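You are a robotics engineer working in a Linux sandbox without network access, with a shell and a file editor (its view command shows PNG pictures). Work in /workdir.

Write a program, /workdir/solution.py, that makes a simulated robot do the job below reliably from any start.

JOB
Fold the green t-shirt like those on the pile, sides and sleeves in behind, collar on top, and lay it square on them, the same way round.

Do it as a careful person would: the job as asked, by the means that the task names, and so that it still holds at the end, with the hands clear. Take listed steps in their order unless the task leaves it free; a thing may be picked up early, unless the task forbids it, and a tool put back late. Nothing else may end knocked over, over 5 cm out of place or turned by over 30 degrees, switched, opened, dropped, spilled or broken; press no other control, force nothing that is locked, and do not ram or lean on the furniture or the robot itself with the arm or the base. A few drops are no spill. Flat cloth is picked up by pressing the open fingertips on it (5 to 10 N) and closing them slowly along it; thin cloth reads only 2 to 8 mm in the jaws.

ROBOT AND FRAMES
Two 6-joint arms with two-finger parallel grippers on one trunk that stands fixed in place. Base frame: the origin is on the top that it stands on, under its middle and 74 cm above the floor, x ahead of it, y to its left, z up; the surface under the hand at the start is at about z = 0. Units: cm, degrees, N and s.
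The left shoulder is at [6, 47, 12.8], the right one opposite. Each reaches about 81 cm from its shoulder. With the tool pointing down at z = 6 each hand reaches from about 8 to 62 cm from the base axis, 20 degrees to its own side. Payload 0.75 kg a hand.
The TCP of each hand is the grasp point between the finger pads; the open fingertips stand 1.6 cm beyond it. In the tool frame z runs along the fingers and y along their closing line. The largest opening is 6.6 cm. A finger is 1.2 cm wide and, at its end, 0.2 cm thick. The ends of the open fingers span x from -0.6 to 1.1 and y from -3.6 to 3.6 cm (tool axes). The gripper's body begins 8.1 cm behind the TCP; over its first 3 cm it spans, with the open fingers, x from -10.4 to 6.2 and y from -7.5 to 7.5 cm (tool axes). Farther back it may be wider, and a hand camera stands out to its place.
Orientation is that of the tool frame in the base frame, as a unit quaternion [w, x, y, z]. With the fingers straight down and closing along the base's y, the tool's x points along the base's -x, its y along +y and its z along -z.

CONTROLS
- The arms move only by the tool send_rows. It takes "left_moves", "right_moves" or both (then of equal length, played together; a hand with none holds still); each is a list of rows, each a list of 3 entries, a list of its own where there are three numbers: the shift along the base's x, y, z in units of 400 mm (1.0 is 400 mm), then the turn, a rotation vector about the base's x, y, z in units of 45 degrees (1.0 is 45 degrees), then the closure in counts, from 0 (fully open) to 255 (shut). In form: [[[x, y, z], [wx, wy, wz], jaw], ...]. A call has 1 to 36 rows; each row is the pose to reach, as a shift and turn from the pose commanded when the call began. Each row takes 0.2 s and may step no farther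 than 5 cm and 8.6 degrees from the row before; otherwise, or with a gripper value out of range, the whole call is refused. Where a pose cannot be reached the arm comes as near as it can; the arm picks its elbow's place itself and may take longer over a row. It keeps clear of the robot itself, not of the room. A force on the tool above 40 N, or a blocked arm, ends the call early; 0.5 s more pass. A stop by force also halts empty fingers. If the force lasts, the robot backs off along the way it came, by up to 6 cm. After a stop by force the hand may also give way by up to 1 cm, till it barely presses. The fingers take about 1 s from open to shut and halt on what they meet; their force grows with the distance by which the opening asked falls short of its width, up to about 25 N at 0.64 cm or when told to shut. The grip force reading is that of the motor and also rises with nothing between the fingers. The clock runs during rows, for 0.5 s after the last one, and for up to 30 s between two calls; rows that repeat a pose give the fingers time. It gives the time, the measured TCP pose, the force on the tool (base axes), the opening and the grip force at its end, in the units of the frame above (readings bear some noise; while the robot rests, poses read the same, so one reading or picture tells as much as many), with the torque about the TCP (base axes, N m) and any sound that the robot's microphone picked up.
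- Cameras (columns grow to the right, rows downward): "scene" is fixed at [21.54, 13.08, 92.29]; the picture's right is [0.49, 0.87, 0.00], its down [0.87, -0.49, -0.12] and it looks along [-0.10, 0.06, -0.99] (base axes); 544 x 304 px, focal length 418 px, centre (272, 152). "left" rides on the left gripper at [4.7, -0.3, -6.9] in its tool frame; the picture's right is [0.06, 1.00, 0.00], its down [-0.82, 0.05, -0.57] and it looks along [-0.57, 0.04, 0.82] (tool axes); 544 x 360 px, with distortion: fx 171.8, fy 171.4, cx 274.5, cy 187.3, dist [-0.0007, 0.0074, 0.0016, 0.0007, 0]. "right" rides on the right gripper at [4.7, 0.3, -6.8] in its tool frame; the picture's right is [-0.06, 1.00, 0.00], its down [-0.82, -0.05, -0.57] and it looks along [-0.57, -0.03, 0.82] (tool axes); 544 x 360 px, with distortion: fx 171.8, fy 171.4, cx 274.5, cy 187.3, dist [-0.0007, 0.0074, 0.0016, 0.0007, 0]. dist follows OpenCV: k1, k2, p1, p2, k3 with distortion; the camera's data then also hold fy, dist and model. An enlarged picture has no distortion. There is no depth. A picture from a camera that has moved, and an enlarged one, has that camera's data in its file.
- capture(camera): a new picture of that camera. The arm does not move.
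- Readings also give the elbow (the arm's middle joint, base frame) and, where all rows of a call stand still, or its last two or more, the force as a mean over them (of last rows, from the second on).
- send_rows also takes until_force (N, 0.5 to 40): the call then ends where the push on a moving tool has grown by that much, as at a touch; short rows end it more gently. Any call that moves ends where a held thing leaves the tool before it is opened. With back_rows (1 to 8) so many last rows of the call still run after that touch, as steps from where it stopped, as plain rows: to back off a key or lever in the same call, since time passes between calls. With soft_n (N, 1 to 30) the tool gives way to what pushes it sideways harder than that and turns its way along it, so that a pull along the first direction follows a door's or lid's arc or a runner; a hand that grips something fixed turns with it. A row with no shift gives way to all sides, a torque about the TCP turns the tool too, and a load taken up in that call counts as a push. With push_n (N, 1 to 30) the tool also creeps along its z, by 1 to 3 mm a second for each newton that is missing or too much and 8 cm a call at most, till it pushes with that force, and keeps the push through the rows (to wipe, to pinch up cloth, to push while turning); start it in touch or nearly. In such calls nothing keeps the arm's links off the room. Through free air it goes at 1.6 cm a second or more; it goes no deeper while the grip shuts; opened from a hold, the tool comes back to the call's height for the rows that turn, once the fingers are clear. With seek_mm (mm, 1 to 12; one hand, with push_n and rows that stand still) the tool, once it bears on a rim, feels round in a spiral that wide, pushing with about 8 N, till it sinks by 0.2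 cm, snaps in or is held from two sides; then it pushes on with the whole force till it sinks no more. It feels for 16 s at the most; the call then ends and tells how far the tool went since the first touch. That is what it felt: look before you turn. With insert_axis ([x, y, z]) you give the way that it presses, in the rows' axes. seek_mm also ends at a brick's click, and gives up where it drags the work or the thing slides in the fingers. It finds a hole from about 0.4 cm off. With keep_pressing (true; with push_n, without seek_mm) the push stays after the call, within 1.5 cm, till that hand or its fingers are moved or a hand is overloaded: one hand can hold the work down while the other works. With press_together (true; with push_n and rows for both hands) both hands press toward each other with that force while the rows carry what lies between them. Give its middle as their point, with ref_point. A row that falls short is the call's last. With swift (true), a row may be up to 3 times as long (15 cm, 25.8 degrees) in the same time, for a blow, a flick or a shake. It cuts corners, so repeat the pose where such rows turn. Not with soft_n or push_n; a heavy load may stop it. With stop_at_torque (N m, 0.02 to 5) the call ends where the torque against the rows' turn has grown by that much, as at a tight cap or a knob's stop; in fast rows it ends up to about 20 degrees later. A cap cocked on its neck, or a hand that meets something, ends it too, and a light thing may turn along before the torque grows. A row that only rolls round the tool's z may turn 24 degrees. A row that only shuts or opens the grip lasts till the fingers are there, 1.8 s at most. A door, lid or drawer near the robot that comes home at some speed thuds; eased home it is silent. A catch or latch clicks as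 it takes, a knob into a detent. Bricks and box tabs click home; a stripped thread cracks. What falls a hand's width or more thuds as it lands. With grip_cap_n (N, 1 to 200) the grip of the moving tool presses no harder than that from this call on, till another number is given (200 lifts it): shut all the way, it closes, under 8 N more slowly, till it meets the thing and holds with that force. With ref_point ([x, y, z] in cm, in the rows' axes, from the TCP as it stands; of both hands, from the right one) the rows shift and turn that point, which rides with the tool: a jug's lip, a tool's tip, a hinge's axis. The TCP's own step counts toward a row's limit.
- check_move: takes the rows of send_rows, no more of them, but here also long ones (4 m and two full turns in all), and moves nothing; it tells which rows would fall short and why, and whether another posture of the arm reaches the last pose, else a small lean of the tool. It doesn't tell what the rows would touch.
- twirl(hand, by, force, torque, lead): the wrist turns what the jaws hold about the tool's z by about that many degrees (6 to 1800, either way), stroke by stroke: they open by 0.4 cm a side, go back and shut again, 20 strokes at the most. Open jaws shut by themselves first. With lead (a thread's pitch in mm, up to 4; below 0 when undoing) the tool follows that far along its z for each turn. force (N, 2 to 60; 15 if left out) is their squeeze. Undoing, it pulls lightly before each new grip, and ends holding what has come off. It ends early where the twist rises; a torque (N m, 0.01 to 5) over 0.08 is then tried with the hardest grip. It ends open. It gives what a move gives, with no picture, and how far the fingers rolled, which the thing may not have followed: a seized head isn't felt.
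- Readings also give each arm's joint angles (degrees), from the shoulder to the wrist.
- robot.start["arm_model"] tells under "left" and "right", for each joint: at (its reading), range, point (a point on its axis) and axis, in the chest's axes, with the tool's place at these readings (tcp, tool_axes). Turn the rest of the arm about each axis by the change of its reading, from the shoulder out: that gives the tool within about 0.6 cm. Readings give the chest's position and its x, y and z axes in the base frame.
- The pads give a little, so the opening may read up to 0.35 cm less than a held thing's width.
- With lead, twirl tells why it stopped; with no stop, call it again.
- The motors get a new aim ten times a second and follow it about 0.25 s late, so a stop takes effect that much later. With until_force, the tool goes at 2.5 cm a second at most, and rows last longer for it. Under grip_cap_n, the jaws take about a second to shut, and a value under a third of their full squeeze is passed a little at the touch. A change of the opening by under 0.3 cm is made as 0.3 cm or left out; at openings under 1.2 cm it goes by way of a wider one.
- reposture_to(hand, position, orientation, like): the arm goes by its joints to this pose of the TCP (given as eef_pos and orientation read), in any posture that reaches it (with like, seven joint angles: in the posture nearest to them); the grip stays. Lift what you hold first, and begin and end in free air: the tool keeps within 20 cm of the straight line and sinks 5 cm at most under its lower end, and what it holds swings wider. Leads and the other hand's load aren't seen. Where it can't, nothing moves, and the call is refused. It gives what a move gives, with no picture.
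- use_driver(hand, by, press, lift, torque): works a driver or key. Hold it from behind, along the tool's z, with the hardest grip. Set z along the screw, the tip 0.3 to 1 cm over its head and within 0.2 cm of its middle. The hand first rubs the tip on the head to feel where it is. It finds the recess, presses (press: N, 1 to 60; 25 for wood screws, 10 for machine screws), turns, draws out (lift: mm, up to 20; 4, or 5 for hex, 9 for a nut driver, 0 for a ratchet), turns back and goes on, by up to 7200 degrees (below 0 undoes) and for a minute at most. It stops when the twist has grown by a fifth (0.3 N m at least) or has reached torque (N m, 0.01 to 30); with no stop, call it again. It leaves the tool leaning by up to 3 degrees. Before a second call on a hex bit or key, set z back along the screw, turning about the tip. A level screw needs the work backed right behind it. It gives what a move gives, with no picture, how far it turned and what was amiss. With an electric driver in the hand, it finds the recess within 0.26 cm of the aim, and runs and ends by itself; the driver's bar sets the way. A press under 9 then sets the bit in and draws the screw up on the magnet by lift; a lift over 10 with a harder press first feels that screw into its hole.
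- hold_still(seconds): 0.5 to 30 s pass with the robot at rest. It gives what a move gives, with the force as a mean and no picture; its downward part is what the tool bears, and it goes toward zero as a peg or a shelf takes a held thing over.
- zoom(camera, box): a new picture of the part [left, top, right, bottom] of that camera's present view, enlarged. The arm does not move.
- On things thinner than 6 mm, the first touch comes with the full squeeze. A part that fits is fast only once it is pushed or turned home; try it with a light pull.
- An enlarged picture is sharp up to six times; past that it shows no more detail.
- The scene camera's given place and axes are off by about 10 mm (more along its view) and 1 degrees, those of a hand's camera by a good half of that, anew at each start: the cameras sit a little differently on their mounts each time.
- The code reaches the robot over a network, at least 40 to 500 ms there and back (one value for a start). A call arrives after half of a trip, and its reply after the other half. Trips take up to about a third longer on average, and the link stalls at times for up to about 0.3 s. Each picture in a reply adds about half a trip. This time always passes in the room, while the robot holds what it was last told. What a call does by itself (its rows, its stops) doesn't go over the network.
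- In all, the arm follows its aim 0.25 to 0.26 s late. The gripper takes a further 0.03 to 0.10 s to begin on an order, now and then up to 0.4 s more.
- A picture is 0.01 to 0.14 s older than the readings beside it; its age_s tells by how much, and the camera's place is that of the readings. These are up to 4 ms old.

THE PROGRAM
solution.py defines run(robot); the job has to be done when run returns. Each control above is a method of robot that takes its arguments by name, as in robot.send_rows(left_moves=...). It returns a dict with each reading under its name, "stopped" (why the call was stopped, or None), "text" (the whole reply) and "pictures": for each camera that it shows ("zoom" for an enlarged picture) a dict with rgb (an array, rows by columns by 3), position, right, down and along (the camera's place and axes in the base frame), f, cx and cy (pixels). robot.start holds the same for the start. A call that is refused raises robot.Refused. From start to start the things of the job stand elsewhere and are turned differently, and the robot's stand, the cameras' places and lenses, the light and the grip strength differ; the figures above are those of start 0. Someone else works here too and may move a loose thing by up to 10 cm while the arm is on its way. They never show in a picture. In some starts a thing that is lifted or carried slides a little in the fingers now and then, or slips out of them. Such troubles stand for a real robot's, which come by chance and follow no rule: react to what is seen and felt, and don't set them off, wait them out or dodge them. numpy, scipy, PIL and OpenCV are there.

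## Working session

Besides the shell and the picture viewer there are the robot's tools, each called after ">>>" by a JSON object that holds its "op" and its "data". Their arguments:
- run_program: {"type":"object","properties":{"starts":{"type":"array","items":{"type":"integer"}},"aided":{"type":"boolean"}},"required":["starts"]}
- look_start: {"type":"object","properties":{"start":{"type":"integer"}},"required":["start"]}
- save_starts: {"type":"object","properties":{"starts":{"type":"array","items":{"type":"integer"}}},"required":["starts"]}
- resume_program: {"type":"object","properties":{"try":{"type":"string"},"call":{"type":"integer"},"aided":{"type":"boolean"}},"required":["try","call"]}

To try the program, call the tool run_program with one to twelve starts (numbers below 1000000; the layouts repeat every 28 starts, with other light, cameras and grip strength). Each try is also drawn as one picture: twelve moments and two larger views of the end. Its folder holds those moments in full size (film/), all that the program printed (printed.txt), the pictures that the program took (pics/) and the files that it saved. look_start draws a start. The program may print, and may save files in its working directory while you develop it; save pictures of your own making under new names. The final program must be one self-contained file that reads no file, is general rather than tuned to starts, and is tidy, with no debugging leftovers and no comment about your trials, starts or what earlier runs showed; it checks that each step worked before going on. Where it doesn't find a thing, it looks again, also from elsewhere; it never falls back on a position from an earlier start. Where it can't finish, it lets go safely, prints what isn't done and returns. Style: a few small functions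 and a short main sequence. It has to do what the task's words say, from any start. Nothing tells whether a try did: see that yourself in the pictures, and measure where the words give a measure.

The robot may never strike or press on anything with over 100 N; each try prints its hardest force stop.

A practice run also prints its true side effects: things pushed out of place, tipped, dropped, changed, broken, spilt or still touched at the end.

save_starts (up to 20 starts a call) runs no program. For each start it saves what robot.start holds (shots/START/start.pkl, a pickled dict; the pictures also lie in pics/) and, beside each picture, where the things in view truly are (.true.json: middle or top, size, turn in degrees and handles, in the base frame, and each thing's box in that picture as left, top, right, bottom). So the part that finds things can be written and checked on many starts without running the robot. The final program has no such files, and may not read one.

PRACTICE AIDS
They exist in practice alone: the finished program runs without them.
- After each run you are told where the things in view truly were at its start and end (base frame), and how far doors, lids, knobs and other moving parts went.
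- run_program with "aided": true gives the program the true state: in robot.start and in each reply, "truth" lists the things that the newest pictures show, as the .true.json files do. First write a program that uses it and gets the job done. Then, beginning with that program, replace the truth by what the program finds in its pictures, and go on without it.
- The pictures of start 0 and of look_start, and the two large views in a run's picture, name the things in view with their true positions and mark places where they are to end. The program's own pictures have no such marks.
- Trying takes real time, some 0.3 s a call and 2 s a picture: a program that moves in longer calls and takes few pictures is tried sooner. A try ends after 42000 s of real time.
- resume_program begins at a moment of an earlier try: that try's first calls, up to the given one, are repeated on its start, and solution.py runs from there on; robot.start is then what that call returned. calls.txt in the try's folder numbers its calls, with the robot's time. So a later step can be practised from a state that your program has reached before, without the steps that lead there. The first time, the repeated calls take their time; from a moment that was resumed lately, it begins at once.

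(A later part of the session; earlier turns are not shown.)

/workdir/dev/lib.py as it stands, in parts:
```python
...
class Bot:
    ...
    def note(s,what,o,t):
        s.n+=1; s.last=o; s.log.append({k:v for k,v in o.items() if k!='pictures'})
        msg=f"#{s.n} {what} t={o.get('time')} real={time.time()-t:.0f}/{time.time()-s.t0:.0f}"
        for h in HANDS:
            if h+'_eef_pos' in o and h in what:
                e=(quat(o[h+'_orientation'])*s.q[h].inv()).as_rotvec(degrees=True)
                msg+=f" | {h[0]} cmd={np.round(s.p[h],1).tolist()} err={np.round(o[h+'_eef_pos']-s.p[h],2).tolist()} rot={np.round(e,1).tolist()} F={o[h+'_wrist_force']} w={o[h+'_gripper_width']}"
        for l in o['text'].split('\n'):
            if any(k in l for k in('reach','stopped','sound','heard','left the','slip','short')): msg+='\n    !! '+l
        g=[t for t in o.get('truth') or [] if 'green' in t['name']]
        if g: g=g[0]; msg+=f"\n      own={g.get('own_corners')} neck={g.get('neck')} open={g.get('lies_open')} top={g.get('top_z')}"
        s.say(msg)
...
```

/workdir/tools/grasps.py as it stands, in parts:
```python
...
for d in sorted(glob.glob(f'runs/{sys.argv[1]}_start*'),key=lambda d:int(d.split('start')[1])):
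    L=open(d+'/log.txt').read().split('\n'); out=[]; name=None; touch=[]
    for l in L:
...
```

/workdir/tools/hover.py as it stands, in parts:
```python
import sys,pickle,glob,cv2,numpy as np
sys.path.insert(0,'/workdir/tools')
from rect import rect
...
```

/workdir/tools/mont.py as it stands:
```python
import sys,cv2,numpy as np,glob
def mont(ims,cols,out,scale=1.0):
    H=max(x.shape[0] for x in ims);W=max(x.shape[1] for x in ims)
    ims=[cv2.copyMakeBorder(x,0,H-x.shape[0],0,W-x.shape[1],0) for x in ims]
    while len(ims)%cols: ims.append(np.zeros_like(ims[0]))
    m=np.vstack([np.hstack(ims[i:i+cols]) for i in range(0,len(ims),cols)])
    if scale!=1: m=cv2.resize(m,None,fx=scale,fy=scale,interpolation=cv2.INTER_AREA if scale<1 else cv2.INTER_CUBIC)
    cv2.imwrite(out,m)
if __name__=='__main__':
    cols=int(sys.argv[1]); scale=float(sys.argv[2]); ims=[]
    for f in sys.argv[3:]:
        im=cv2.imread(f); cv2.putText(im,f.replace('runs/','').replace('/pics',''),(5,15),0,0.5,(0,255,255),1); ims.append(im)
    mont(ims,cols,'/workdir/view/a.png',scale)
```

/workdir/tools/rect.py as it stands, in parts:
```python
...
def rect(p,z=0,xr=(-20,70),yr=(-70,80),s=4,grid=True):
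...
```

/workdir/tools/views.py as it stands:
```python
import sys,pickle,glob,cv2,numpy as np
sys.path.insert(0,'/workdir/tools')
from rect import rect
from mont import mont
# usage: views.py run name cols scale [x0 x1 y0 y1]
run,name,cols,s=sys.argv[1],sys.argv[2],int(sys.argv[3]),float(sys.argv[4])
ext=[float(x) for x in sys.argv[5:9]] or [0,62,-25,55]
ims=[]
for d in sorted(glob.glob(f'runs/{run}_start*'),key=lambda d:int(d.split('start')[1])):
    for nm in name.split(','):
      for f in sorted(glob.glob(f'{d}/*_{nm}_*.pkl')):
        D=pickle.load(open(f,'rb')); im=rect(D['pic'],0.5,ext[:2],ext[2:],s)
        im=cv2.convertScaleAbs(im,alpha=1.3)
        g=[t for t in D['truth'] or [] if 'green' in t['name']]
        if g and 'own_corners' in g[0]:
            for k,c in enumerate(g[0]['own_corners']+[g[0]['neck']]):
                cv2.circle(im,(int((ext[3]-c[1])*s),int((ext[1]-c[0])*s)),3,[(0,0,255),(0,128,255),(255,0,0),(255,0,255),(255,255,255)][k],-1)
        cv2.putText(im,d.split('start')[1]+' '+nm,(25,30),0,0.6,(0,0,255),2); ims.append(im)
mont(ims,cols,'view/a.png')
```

```bash
cd /workdir; grep -H -E "GRASP|FLAP|STRIP|!!" runs/009_start*/log.txt | sed 's/runs\/009_//; s/\/log.txt//' | cut -c1-230; python tools/views.py 009 diag 4 5 0 62 -25 55
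```

```text
start1:    !! stopped in row 8 (left hand): the force on the tool passed its limit at 45 N (the readings are from after the stop); the commanded pose is now the measured one
start1:GRASP heap {'left': (3.67, np.float64(-0.36))}
start1:GRASP hem {'right': (0.38, np.float64(0.3))}
start1:GRASP shoulder {'left': (0.31, np.float64(0.07))}
start1:FLAP 12.7 17.7
start1:STRIP 17.0 37.290000000000006 [26.2 32.   0. ]
start1:GRASP cross {'left': (0.0, np.float64(-0.24)), 'right': (0.22, np.float64(0.23))}
start1:GRASP cross {'left': (0.0, np.float64(0.22))}
start1:    !! left hand out of reach, approached as far as the arm can: row 1 (row 1: the arm would meet the robot's body; short by 0.9 cm and 0.0 degrees)
start14:GRASP heap {'left': (0.46, np.float64(0.15))}
start14:GRASP hem {'right': (0.0, np.float64(0.05))}
start14:GRASP hem {'right': (0.0, np.float64(0.01))}
start14:GRASP shoulder {'left': (0.72, np.float64(0.91))}
start14:FLAP 5.9 25.2
start14:STRIP 17.0 37.230000000000004 [28.1 42.4  0. ]
start14:GRASP cross {'left': (0.0, np.float64(0.53)), 'right': (0.0, np.float64(-0.51))}
start14:GRASP cross {'left': (0.0, np.float64(0.88)), 'right': (0.0, np.float64(1.83))}
start16:GRASP heap {'left': (0.43, np.float64(0.05))}
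start16:GRASP hem {'right': (0.19, np.float64(0.4))}
start16:GRASP shoulder {'left': (0.49, np.float64(0.15))}
start16:FLAP 13.5 15.9
start16:STRIP 17.0 37.22500000000001 [26.1 35.   0. ]
start16:GRASP cross {'left': (0.65, np.float64(0.37)), 'right': (0.27, np.float64(-0.39))}
start16:    !! right hand out of reach, approached as far as the arm can: row 12 (row 12: joint 2 at its end (1 is at the shoulder); short by 2.7 cm and 1.0 degrees)
start16:    !! stopped in row 2 (right hand): the force on the tool passed its limit at 46 N (the readings are from after the stop); the commanded pose is now the measured one
start16:    !! right hand out of reach, approached as far as the arm can: row 2 (row 2: joint 6 at its end (1 is at the shoulder); short by 1.2 cm and 6.0 degrees)
start16:    !! right hand out of reach, approached as far as the arm can: row 1 (row 1: joint 6 at its end (1 is at the shoulder); short by 1.9 cm and 7.0 degrees)
start19:    !! stopped in row 5 (left hand): the force on the tool changed by as much as was asked; the commanded pose now lies on the row's line, as far along as the tool got
start19:GRASP heap {'left': (0.38, np.float64(0.87))}
start19:    !! right hand out of reach, approached as far as the arm can: row 20 (row 20: joint 2 at its end (1 is at the shoulder); short by 1.6 cm and 8.0 degrees)
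start19:    !! right hand out of reach, approached as far as the arm can: row 1 (row 1: joint 2 at its end (1 is at the shoulder); short by 2.8 cm and 7.0 degrees)
start19:    !! right hand out of reach, approached as far as the arm can: row 1 (row 1: joint 2 at its end (1 is at the shoulder); short by 0.4 cm and 4.0 degrees)
start19:    !! right hand out of reach, approached as far as the arm can: row 1 (row 1: joint 2 at its end (1 is at the shoulder); short by 0.4 cm and 1.0 degrees)
start19:GRASP hem {'right': (0.0, np.float64(8.24))}
start19:    !! right hand out of reach, approached as far as the arm can: row 1 (row 1: joint 2 at its end (1 is at the shoulder); short by 2.5 cm and 1.0 degrees)
start19:    !! right hand out of reach, approached as far as the arm can: row 1 (row 1: joint 2 at its end (1 is at the shoulder); short by 0.4 cm and 0.0 degrees)
start19:    !! right hand out of reach, approached as far as the arm can: row 1 (row 1: joint 2 at its end (1 is at the shoulder); short by 0.4 cm and 0.0 degrees)
start19:GRASP hem {'right': (0.0, np.float64(10.28))}
start19:    !! stopped in row 6 (left hand): the force on the tool changed by as much as was asked; the commanded pose now lies on the row's line, as far along as the tool got
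start19:GRASP shoulder {'left': (0.99, np.float64(0.71))}
start19:FLAP 15.3 35.8
start19:STRIP 17.0 37.315 [30.  36.1  0. ]
start19:    !! stopped in row 7 (left hand): the force on the tool changed by as much as was asked; the commanded pose now lies on the row's line, as far along as the tool got
start19:    !! stopped in row 8 (right hand): the force on the tool changed by as much as was asked; the commanded pose now lies on the row's line, as far along as the tool got
start19:GRASP cross {'left': (0.0, np.float64(0.21)), 'right': (0.0, np.float64(0.34))}
start19:    !! stopped in row 8 (left hand): the force on the tool changed by as much as was asked; the commanded pose now lies on the row's line, as far along as the tool got
start19:    !! stopped in row 3 (right hand): the force on the tool changed by as much as was asked; the commanded pose now lies on the row's line, as far along as the tool got
start19:GRASP cross {'left': (0.0, np.float64(0.15)), 'right': (0.0, np.float64(0.86))}
start2:    !! stopped in row 6 (left hand): the force on the tool changed by as much as was asked; the commanded pose now lies on the row's line, as far along as the tool got
start2:GRASP heap {'left': (0.42, np.float64(0.12))}
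start2:    !! stopped in row 2 (right hand): the force on the tool changed by as much as was asked; the commanded pose now lies on the row's line, as far along as the tool got
start2:    !! stopped in row 6 (right hand): the force on the tool changed by as much as was asked; the commanded pose now lies on the row's line, as far along as the tool got
start2:GRASP hem {'right': (0.37, np.float64(0.53))}
start2:    !! stopped in row 6 (left hand): the force on the tool changed by as much as was asked; the commanded pose now lies on the row's line, as far along as the tool got
start2:GRASP shoulder {'left': (0.33, np.float64(0.26))}
start2:FLAP 15.1 18.1
start2:STRIP 17.0 37.185 [26.9 34.9  0. ]
start2:    !! stopped in row 7 (left hand): the force on the tool changed by as much as was asked; the commanded pose now lies on the row's line, as far along as the tool got
start2:    !! stopped in row 8 (right hand): the force on the tool changed by as much as was asked; the commanded pose now lies on the row's line, as far along as the tool got
start2:GRASP cross {'left': (0.24, np.float64(0.42)), 'right': (0.18, np.float64(0.61))}
start22:    !! stopped in row 7 (left hand): the force on the tool changed by as much as was asked; the commanded pose now lies on the row's line, as far along as the tool got
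start22:GRASP heap {'left': (0.32, np.float64(-0.3))}
start22:    !! stopped in row 7 (right hand): the force on the tool changed by as much as was asked; the commanded pose now lies on the row's line, as far along as the tool got
start22:GRASP hem {'right': (0.42, np.float64(-0.25))}
start22:    !! stopped in row 7 (left hand): the force on the tool changed by as much as was asked; the commanded pose now lies on the row's line, as far along as the tool got
start22:GRASP shoulder {'left': (0.45, np.float64(0.1))}
start22:FLAP 14.6 17.1
start22:STRIP 17.0 37.255 [27.7 33.4  0. ]
start22:    !! stopped in row 7 (left hand): the force on the tool changed by as much as was asked; the commanded pose now lies on the row's line, as far along as the tool got
start22:GRASP cross {'left': (0.42, np.float64(0.61)), 'right': (0.0, np.float64(-0.27))}
start22:    !! stopped in row 6 (right hand): the force on the tool changed by as much as was asked; the commanded pose now lies on the row's line, as far along as the tool got
start22:GRASP cross {'right': (0.0, np.float64(1.2))}
start3:GRASP heap {'left': (0.4, np.float64(0.47))}
start3:GRASP hem {'right': (0.16, np.float64(0.26))}
start3:GRASP shoulder {'left': (0.4, np.float64(0.29))}
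start3:FLAP 14.3 22.7
start3:STRIP 17.0 37.275 [28.2 33.   0. ]
start3:    !! right hand out of reach, approached as far as the arm can: row 1 (row 1: the arm would meet the other arm; short by 2.3 cm and 2.0 degrees)
start3:GRASP cross {'left': (0.5, np.float64(0.42)), 'right': (0.0, np.float64(-0.34))}
start3:GRASP cross {'right': (0.0, np.float64(0.73))}
start3:    !! right hand out of reach, approached as far as the arm can: row 1 (row 1: the arm would meet the robot's body; short by 1.3 cm and 0.0 degrees)
start4:GRASP heap {'left': (0.24, np.float64(0.27))}
start4:GRASP hem {'right': (0.36, np.float64(0.34))}
start4:GRASP shoulder {'left': (0.28, np.float64(0.27))}
start4:FLAP 12.1 16.5
start4:STRIP 17.0 36.97500000000001 [25.6 31.7  0. ]
start4:GRASP cross {'left': (0.0, np.float64(-0.03)), 'right': (0.24, np.float64(0.34))}
start4:GRASP cross {'left': (0.0, np.float64(0.51))}
start5:    !! stopped in row 5 (left hand): the force on the tool changed by as much as was asked; the commanded pose now lies on the row's line, as far along as the tool got
start5:GRASP heap {'left': (0.36, np.float64(0.38))}
start5:    !! stopped in row 7 (right hand): the force on the tool changed by as much as was asked; the commanded pose now lies on the row's line, as far along as the tool got
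start5:GRASP hem {'right': (0.0, np.float64(-0.16))}
start5:    !! stopped in row 5 (right hand): the force on the tool changed by as much as was asked; the commanded pose now lies on the row's line, as far along as the tool got
start5:    !! stopped in row 4 (right hand): the force on the tool changed by as much as was asked; the commanded pose now lies on the row's line, as far along as the tool got
start5:GRASP hem {'right': (0.0, np.float64(0.62))}
start5:    !! stopped in row 4 (left hand): the force on the tool changed by as much as was asked; the commanded pose now lies on the row's line, as far along as the tool got
start5:    !! stopped in row 5 (left hand): the force on the tool changed by as much as was asked; the commanded pose now lies on the row's line, as far along as the tool got
start5:GRASP shoulder {'left': (0.52, np.float64(0.94))}
start5:FLAP 5.4 31.5
start5:STRIP 17.0 37.11 [30.6 39.2  0. ]
start5:    !! stopped in row 8 (left hand): the force on the tool changed by as much as was asked; the commanded pose now lies on the row's line, as far along as the tool got
start5:    !! stopped in row 8 (right hand): the force on the tool changed by as much as was asked; the commanded pose now lies on the row's line, as far along as the tool got
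start5:GRASP cross {'left': (0.0, np.float64(-0.29)), 'right': (0.0, np.float64(-0.18))}
start5:    !! stopped in row 8 (left hand): the force on the tool changed by as much as was asked; the commanded pose now lies on the row's line, as far along as the tool got
start5:    !! stopped in row 2 (right hand): the force on the tool changed by as much as was asked; the commanded pose now lies on the row's line, as far along as the tool got
start5:GRASP cross {'left': (0.0, np.float64(-0.34)), 'right': (0.0, np.float64(0.03))}
start5:    !! right hand out of reach, approached as far as the arm can: row 9 (row 9: joint 2 at its end (1 is at the shoulder); short by 3.9 cm and 2.0 degrees)
start5:    !! right hand out of reach, approached as far as the arm can: row 2 (row 2: the arm can't take that pose from this posture; short by 1.5 cm and 4.0 degrees)
start5:    !! right hand out of reach, approached as far as the arm can: row 4 (row 4: joint 4, 6 at its end (1 is at the shoulder); short by 0.9 cm and 3.0 degrees)
start5:    !! right hand out of reach, approached as far as the arm can: row 1 (row 1: joint 4, 6 at its end (1 is at the shoulder); short by 1.8 cm and 7.0 degrees)
start6:GRASP heap {'left': (0.36, np.float64(0.24))}
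start6:GRASP hem {'right': (0.23, np.float64(-0.44))}
start6:GRASP shoulder {'left': (0.36, np.float64(0.28))}
start6:FLAP 12.9 20.3
start6:STRIP 17.0 37.2 [27.9 34.8  0. ]
start6:GRASP cross {'left': (0.42, np.float64(0.18)), 'right': (0.0, np.float64(-0.5))}
start6:GRASP cross {'right': (0.0, np.float64(0.69))}
start6:    !! right hand out of reach, approached as far as the arm can: row 12 (row 12: joint 2 at its end (1 is at the shoulder); short by 3.1 cm and 3.0 degrees)
start6:    !! stopped in row 2 (right hand): the force on the tool passed its limit at 48 N (the readings are from after the stop); the commanded pose is now the measured one
start6:    !! right hand out of reach, approached as far as the arm can: row 1 (row 1: joint 6 at its end (1 is at the shoulder); short by 0.5 cm and 3.0 degrees)
start6:    !! right hand out of reach, approached as far as the arm can: row 1 (row 1: joint 6 at its end (1 is at the shoulder); short by 1.9 cm and 7.0 degrees)
start7:    !! stopped in row 6 (left hand): the force on the tool changed by as much as was asked; the commanded pose now lies on the row's line, as far along as the tool got
start7:GRASP heap {'left': (0.29, np.float64(0.11))}
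start7:    !! stopped in row 2 (right hand): the force on the tool changed by as much as was asked; the commanded pose now lies on the row's line, as far along as the tool got
start7:    !! stopped in row 7 (right hand): the force on the tool changed by as much as was asked; the commanded pose now lies on the row's line, as far along as the tool got
start7:GRASP hem {'right': (0.34, np.float64(0.3))}
start7:    !! stopped in row 6 (left hand): the force on the tool changed by as much as was asked; the commanded pose now lies on the row's line, as far along as the tool got
start7:GRASP shoulder {'left': (0.46, np.float64(0.22))}
start7:FLAP 13.7 17.1
start7:STRIP 17.0 37.144999999999996 [27.1 34.8  0. ]
start7:    !! stopped in row 7 (left hand): the force on the tool changed by as much as was asked; the commanded pose now lies on the row's line, as far along as the tool got
start7:GRASP cross {'left': (0.76, np.float64(0.42)), 'right': (0.11, np.float64(-0.02))}
start7:    !! left hand out of reach, approached as far as the arm can: row 26 (row 26: the arm is stretched; short by 0.8 cm and 6.0 degrees)
start9:    !! stopped in row 6 (left hand): the force on the tool changed by as much as was asked; the commanded pose now lies on the row's line, as far along as the tool got
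start9:GRASP heap {'left': (0.34, np.float64(0.15))}
start9:    !! stopped in row 2 (right hand): the force on the tool changed by as much as was asked; the commanded pose now lies on the row's line, as far along as the tool got
start9:    !! stopped in row 5 (right hand): the force on the tool changed by as much as was asked; the commanded pose now lies on the row's line, as far along as the tool got
start9:GRASP hem {'right': (0.13, np.float64(0.21))}
start9:    !! stopped in row 6 (left hand): the force on the tool changed by as much as was asked; the commanded pose now lies on the row's line, as far along as the tool got
start9:GRASP shoulder {'left': (0.29, np.float64(0.19))}
start9:FLAP 12.5 21.5
start9:STRIP 17.0 37.06 [26.4 34.9  0. ]
start9:    !! stopped in row 8 (left hand): the force on the tool changed by as much as was asked; the commanded pose now lies on the row's line, as far along as the tool got
start9:    !! stopped in row 8 (right hand): the force on the tool changed by as much as was asked; the commanded pose now lies on the row's line, as far along as the tool got
start9:GRASP cross {'left': (0.26, np.float64(0.32)), 'right': (0.0, np.float64(0.44))}
start9:    !! stopped in row 2 (right hand): the force on the tool changed by as much as was asked; the commanded pose now lies on the row's line, as far along as the tool got
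start9:GRASP cross {'right': (0.0, np.float64(1.43))}
start9:    !! right hand out of reach, approached as far as the arm can: row 12 (row 12: joint 2 at its end (1 is at the shoulder); short by 0.8 cm and 3.0 degrees)
start9:    !! stopped in row 2 (right hand): the force on the tool passed its limit at 46 N (the readings are from after the stop); the commanded pose is now the measured one
start9:    !! right hand out of reach, approached as far as the arm can: row 2 (row 2: the arm can't take that pose from this posture; short by 1.6 cm and 0.0 degrees)
start9:    !! right hand out of reach, approached as far as the arm can: row 1 (row 1: the arm can't take that pose from this posture; short by 3.9 cm and 0.0 degrees)
```

View /workdir/view/a.png

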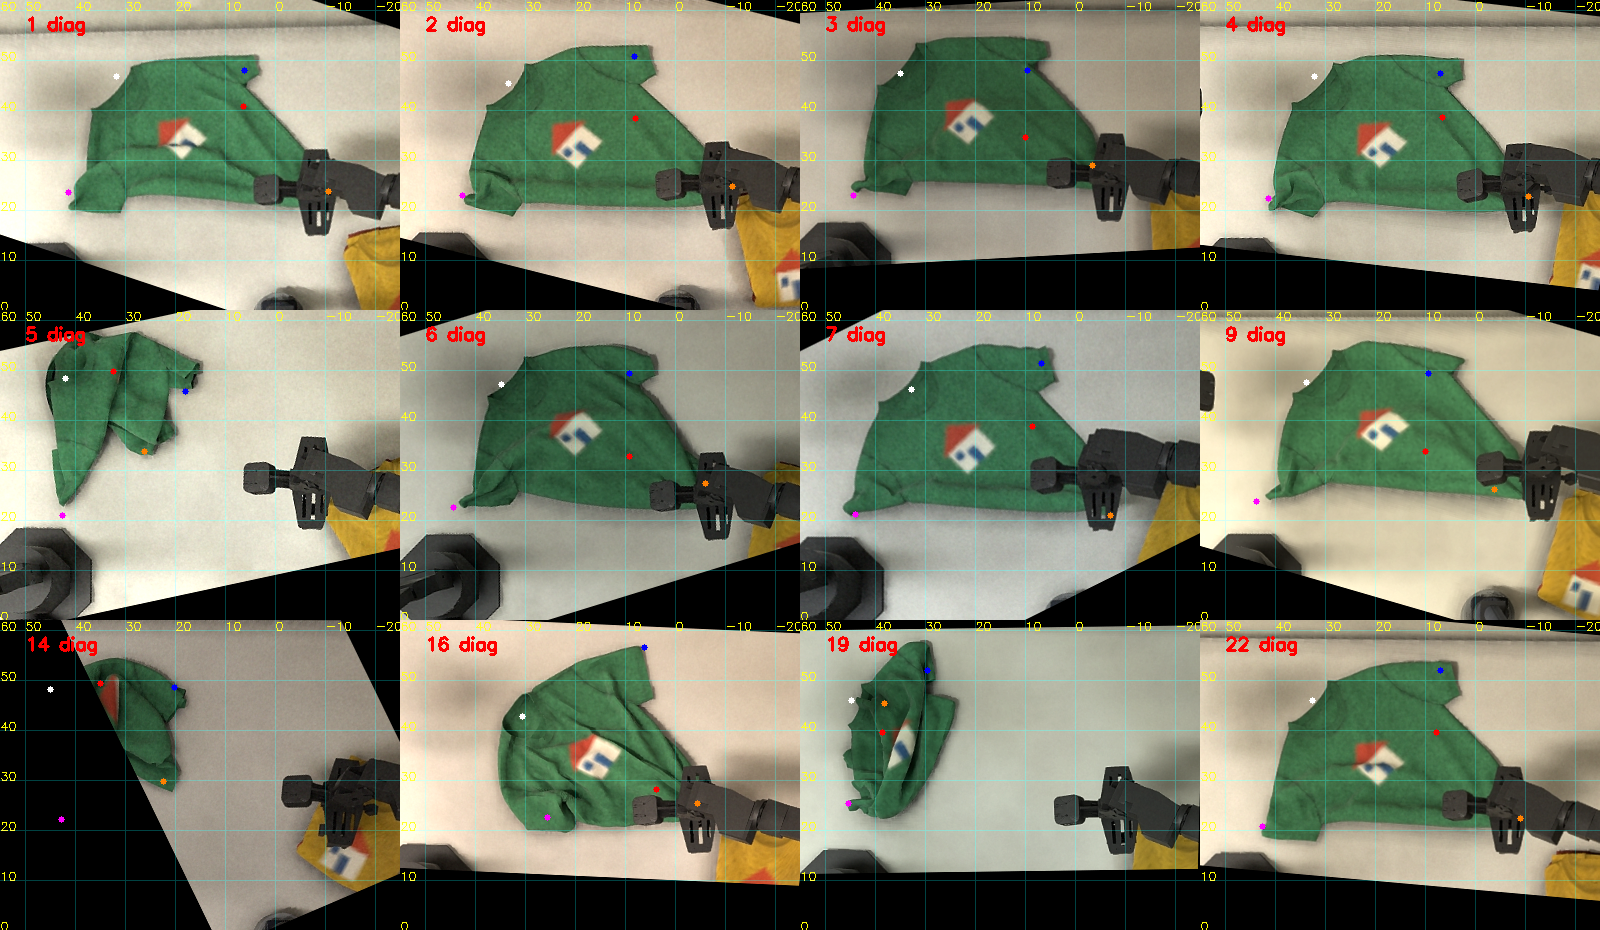

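```bash
cd /workdir; cat > tools/views.py <<'E'
import sys,pickle,glob,cv2,numpy as np,os
sys.path.insert(0,'/workdir/tools')
from rect import rect
from mont import mont
# usage: [S=1,2] views.py run name cols scale [x0 x1 y0 y1]
run,name,cols,s=sys.argv[1],sys.argv[2],int(sys.argv[3]),float(sys.argv[4])
ext=[float(x) for x in sys.argv[5:9]] or [0,62,-25,55]
only=os.environ.get('S'); ims=[]
for d in sorted(glob.glob(f'runs/{run}_start*'),key=lambda d:int(d.split('start')[1])):
    if only and d.split('start')[1] not in only.split(','): continue
    for nm in name.split(','):
      for f in sorted(glob.glob(f'{d}/*_{nm}_scene.pkl')):
        D=pickle.load(open(f,'rb')); im=rect(D['pic'],float(os.environ.get('Z',0.5)),ext[:2],ext[2:],s)
        im=cv2.convertScaleAbs(im,alpha=1.3)
        g=[t for t in D['truth'] or [] if 'green' in t['name']]
        if g and 'own_corners' in g[0]:
            for k,c in enumerate(g[0]['own_corners']+[g[0]['neck']]):
                cv2.circle(im,(int((ext[3]-c[1])*s),int((ext[1]-c[0])*s)),3,[(0,0,255),(0,128,255),(255,0,0),(255,0,255),(255,255,255)][k],-1)
        cv2.putText(im,d.split('start')[1]+' '+nm,(25,30),0,0.6,(0,0,255),2); ims.append(im)
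mont(ims,cols,os.environ.get('O','view/a.png'))
E
S=1,2,3,4,6,7,9,16,22 python tools/views.py 009 strip 3 8 8 48 -20 45; S=1,2,3,4,6,7,9,16,22 O=view/b.png python tools/views.py 009 flap 3 8 8 56 -20 45
```

```text
(no output)
```

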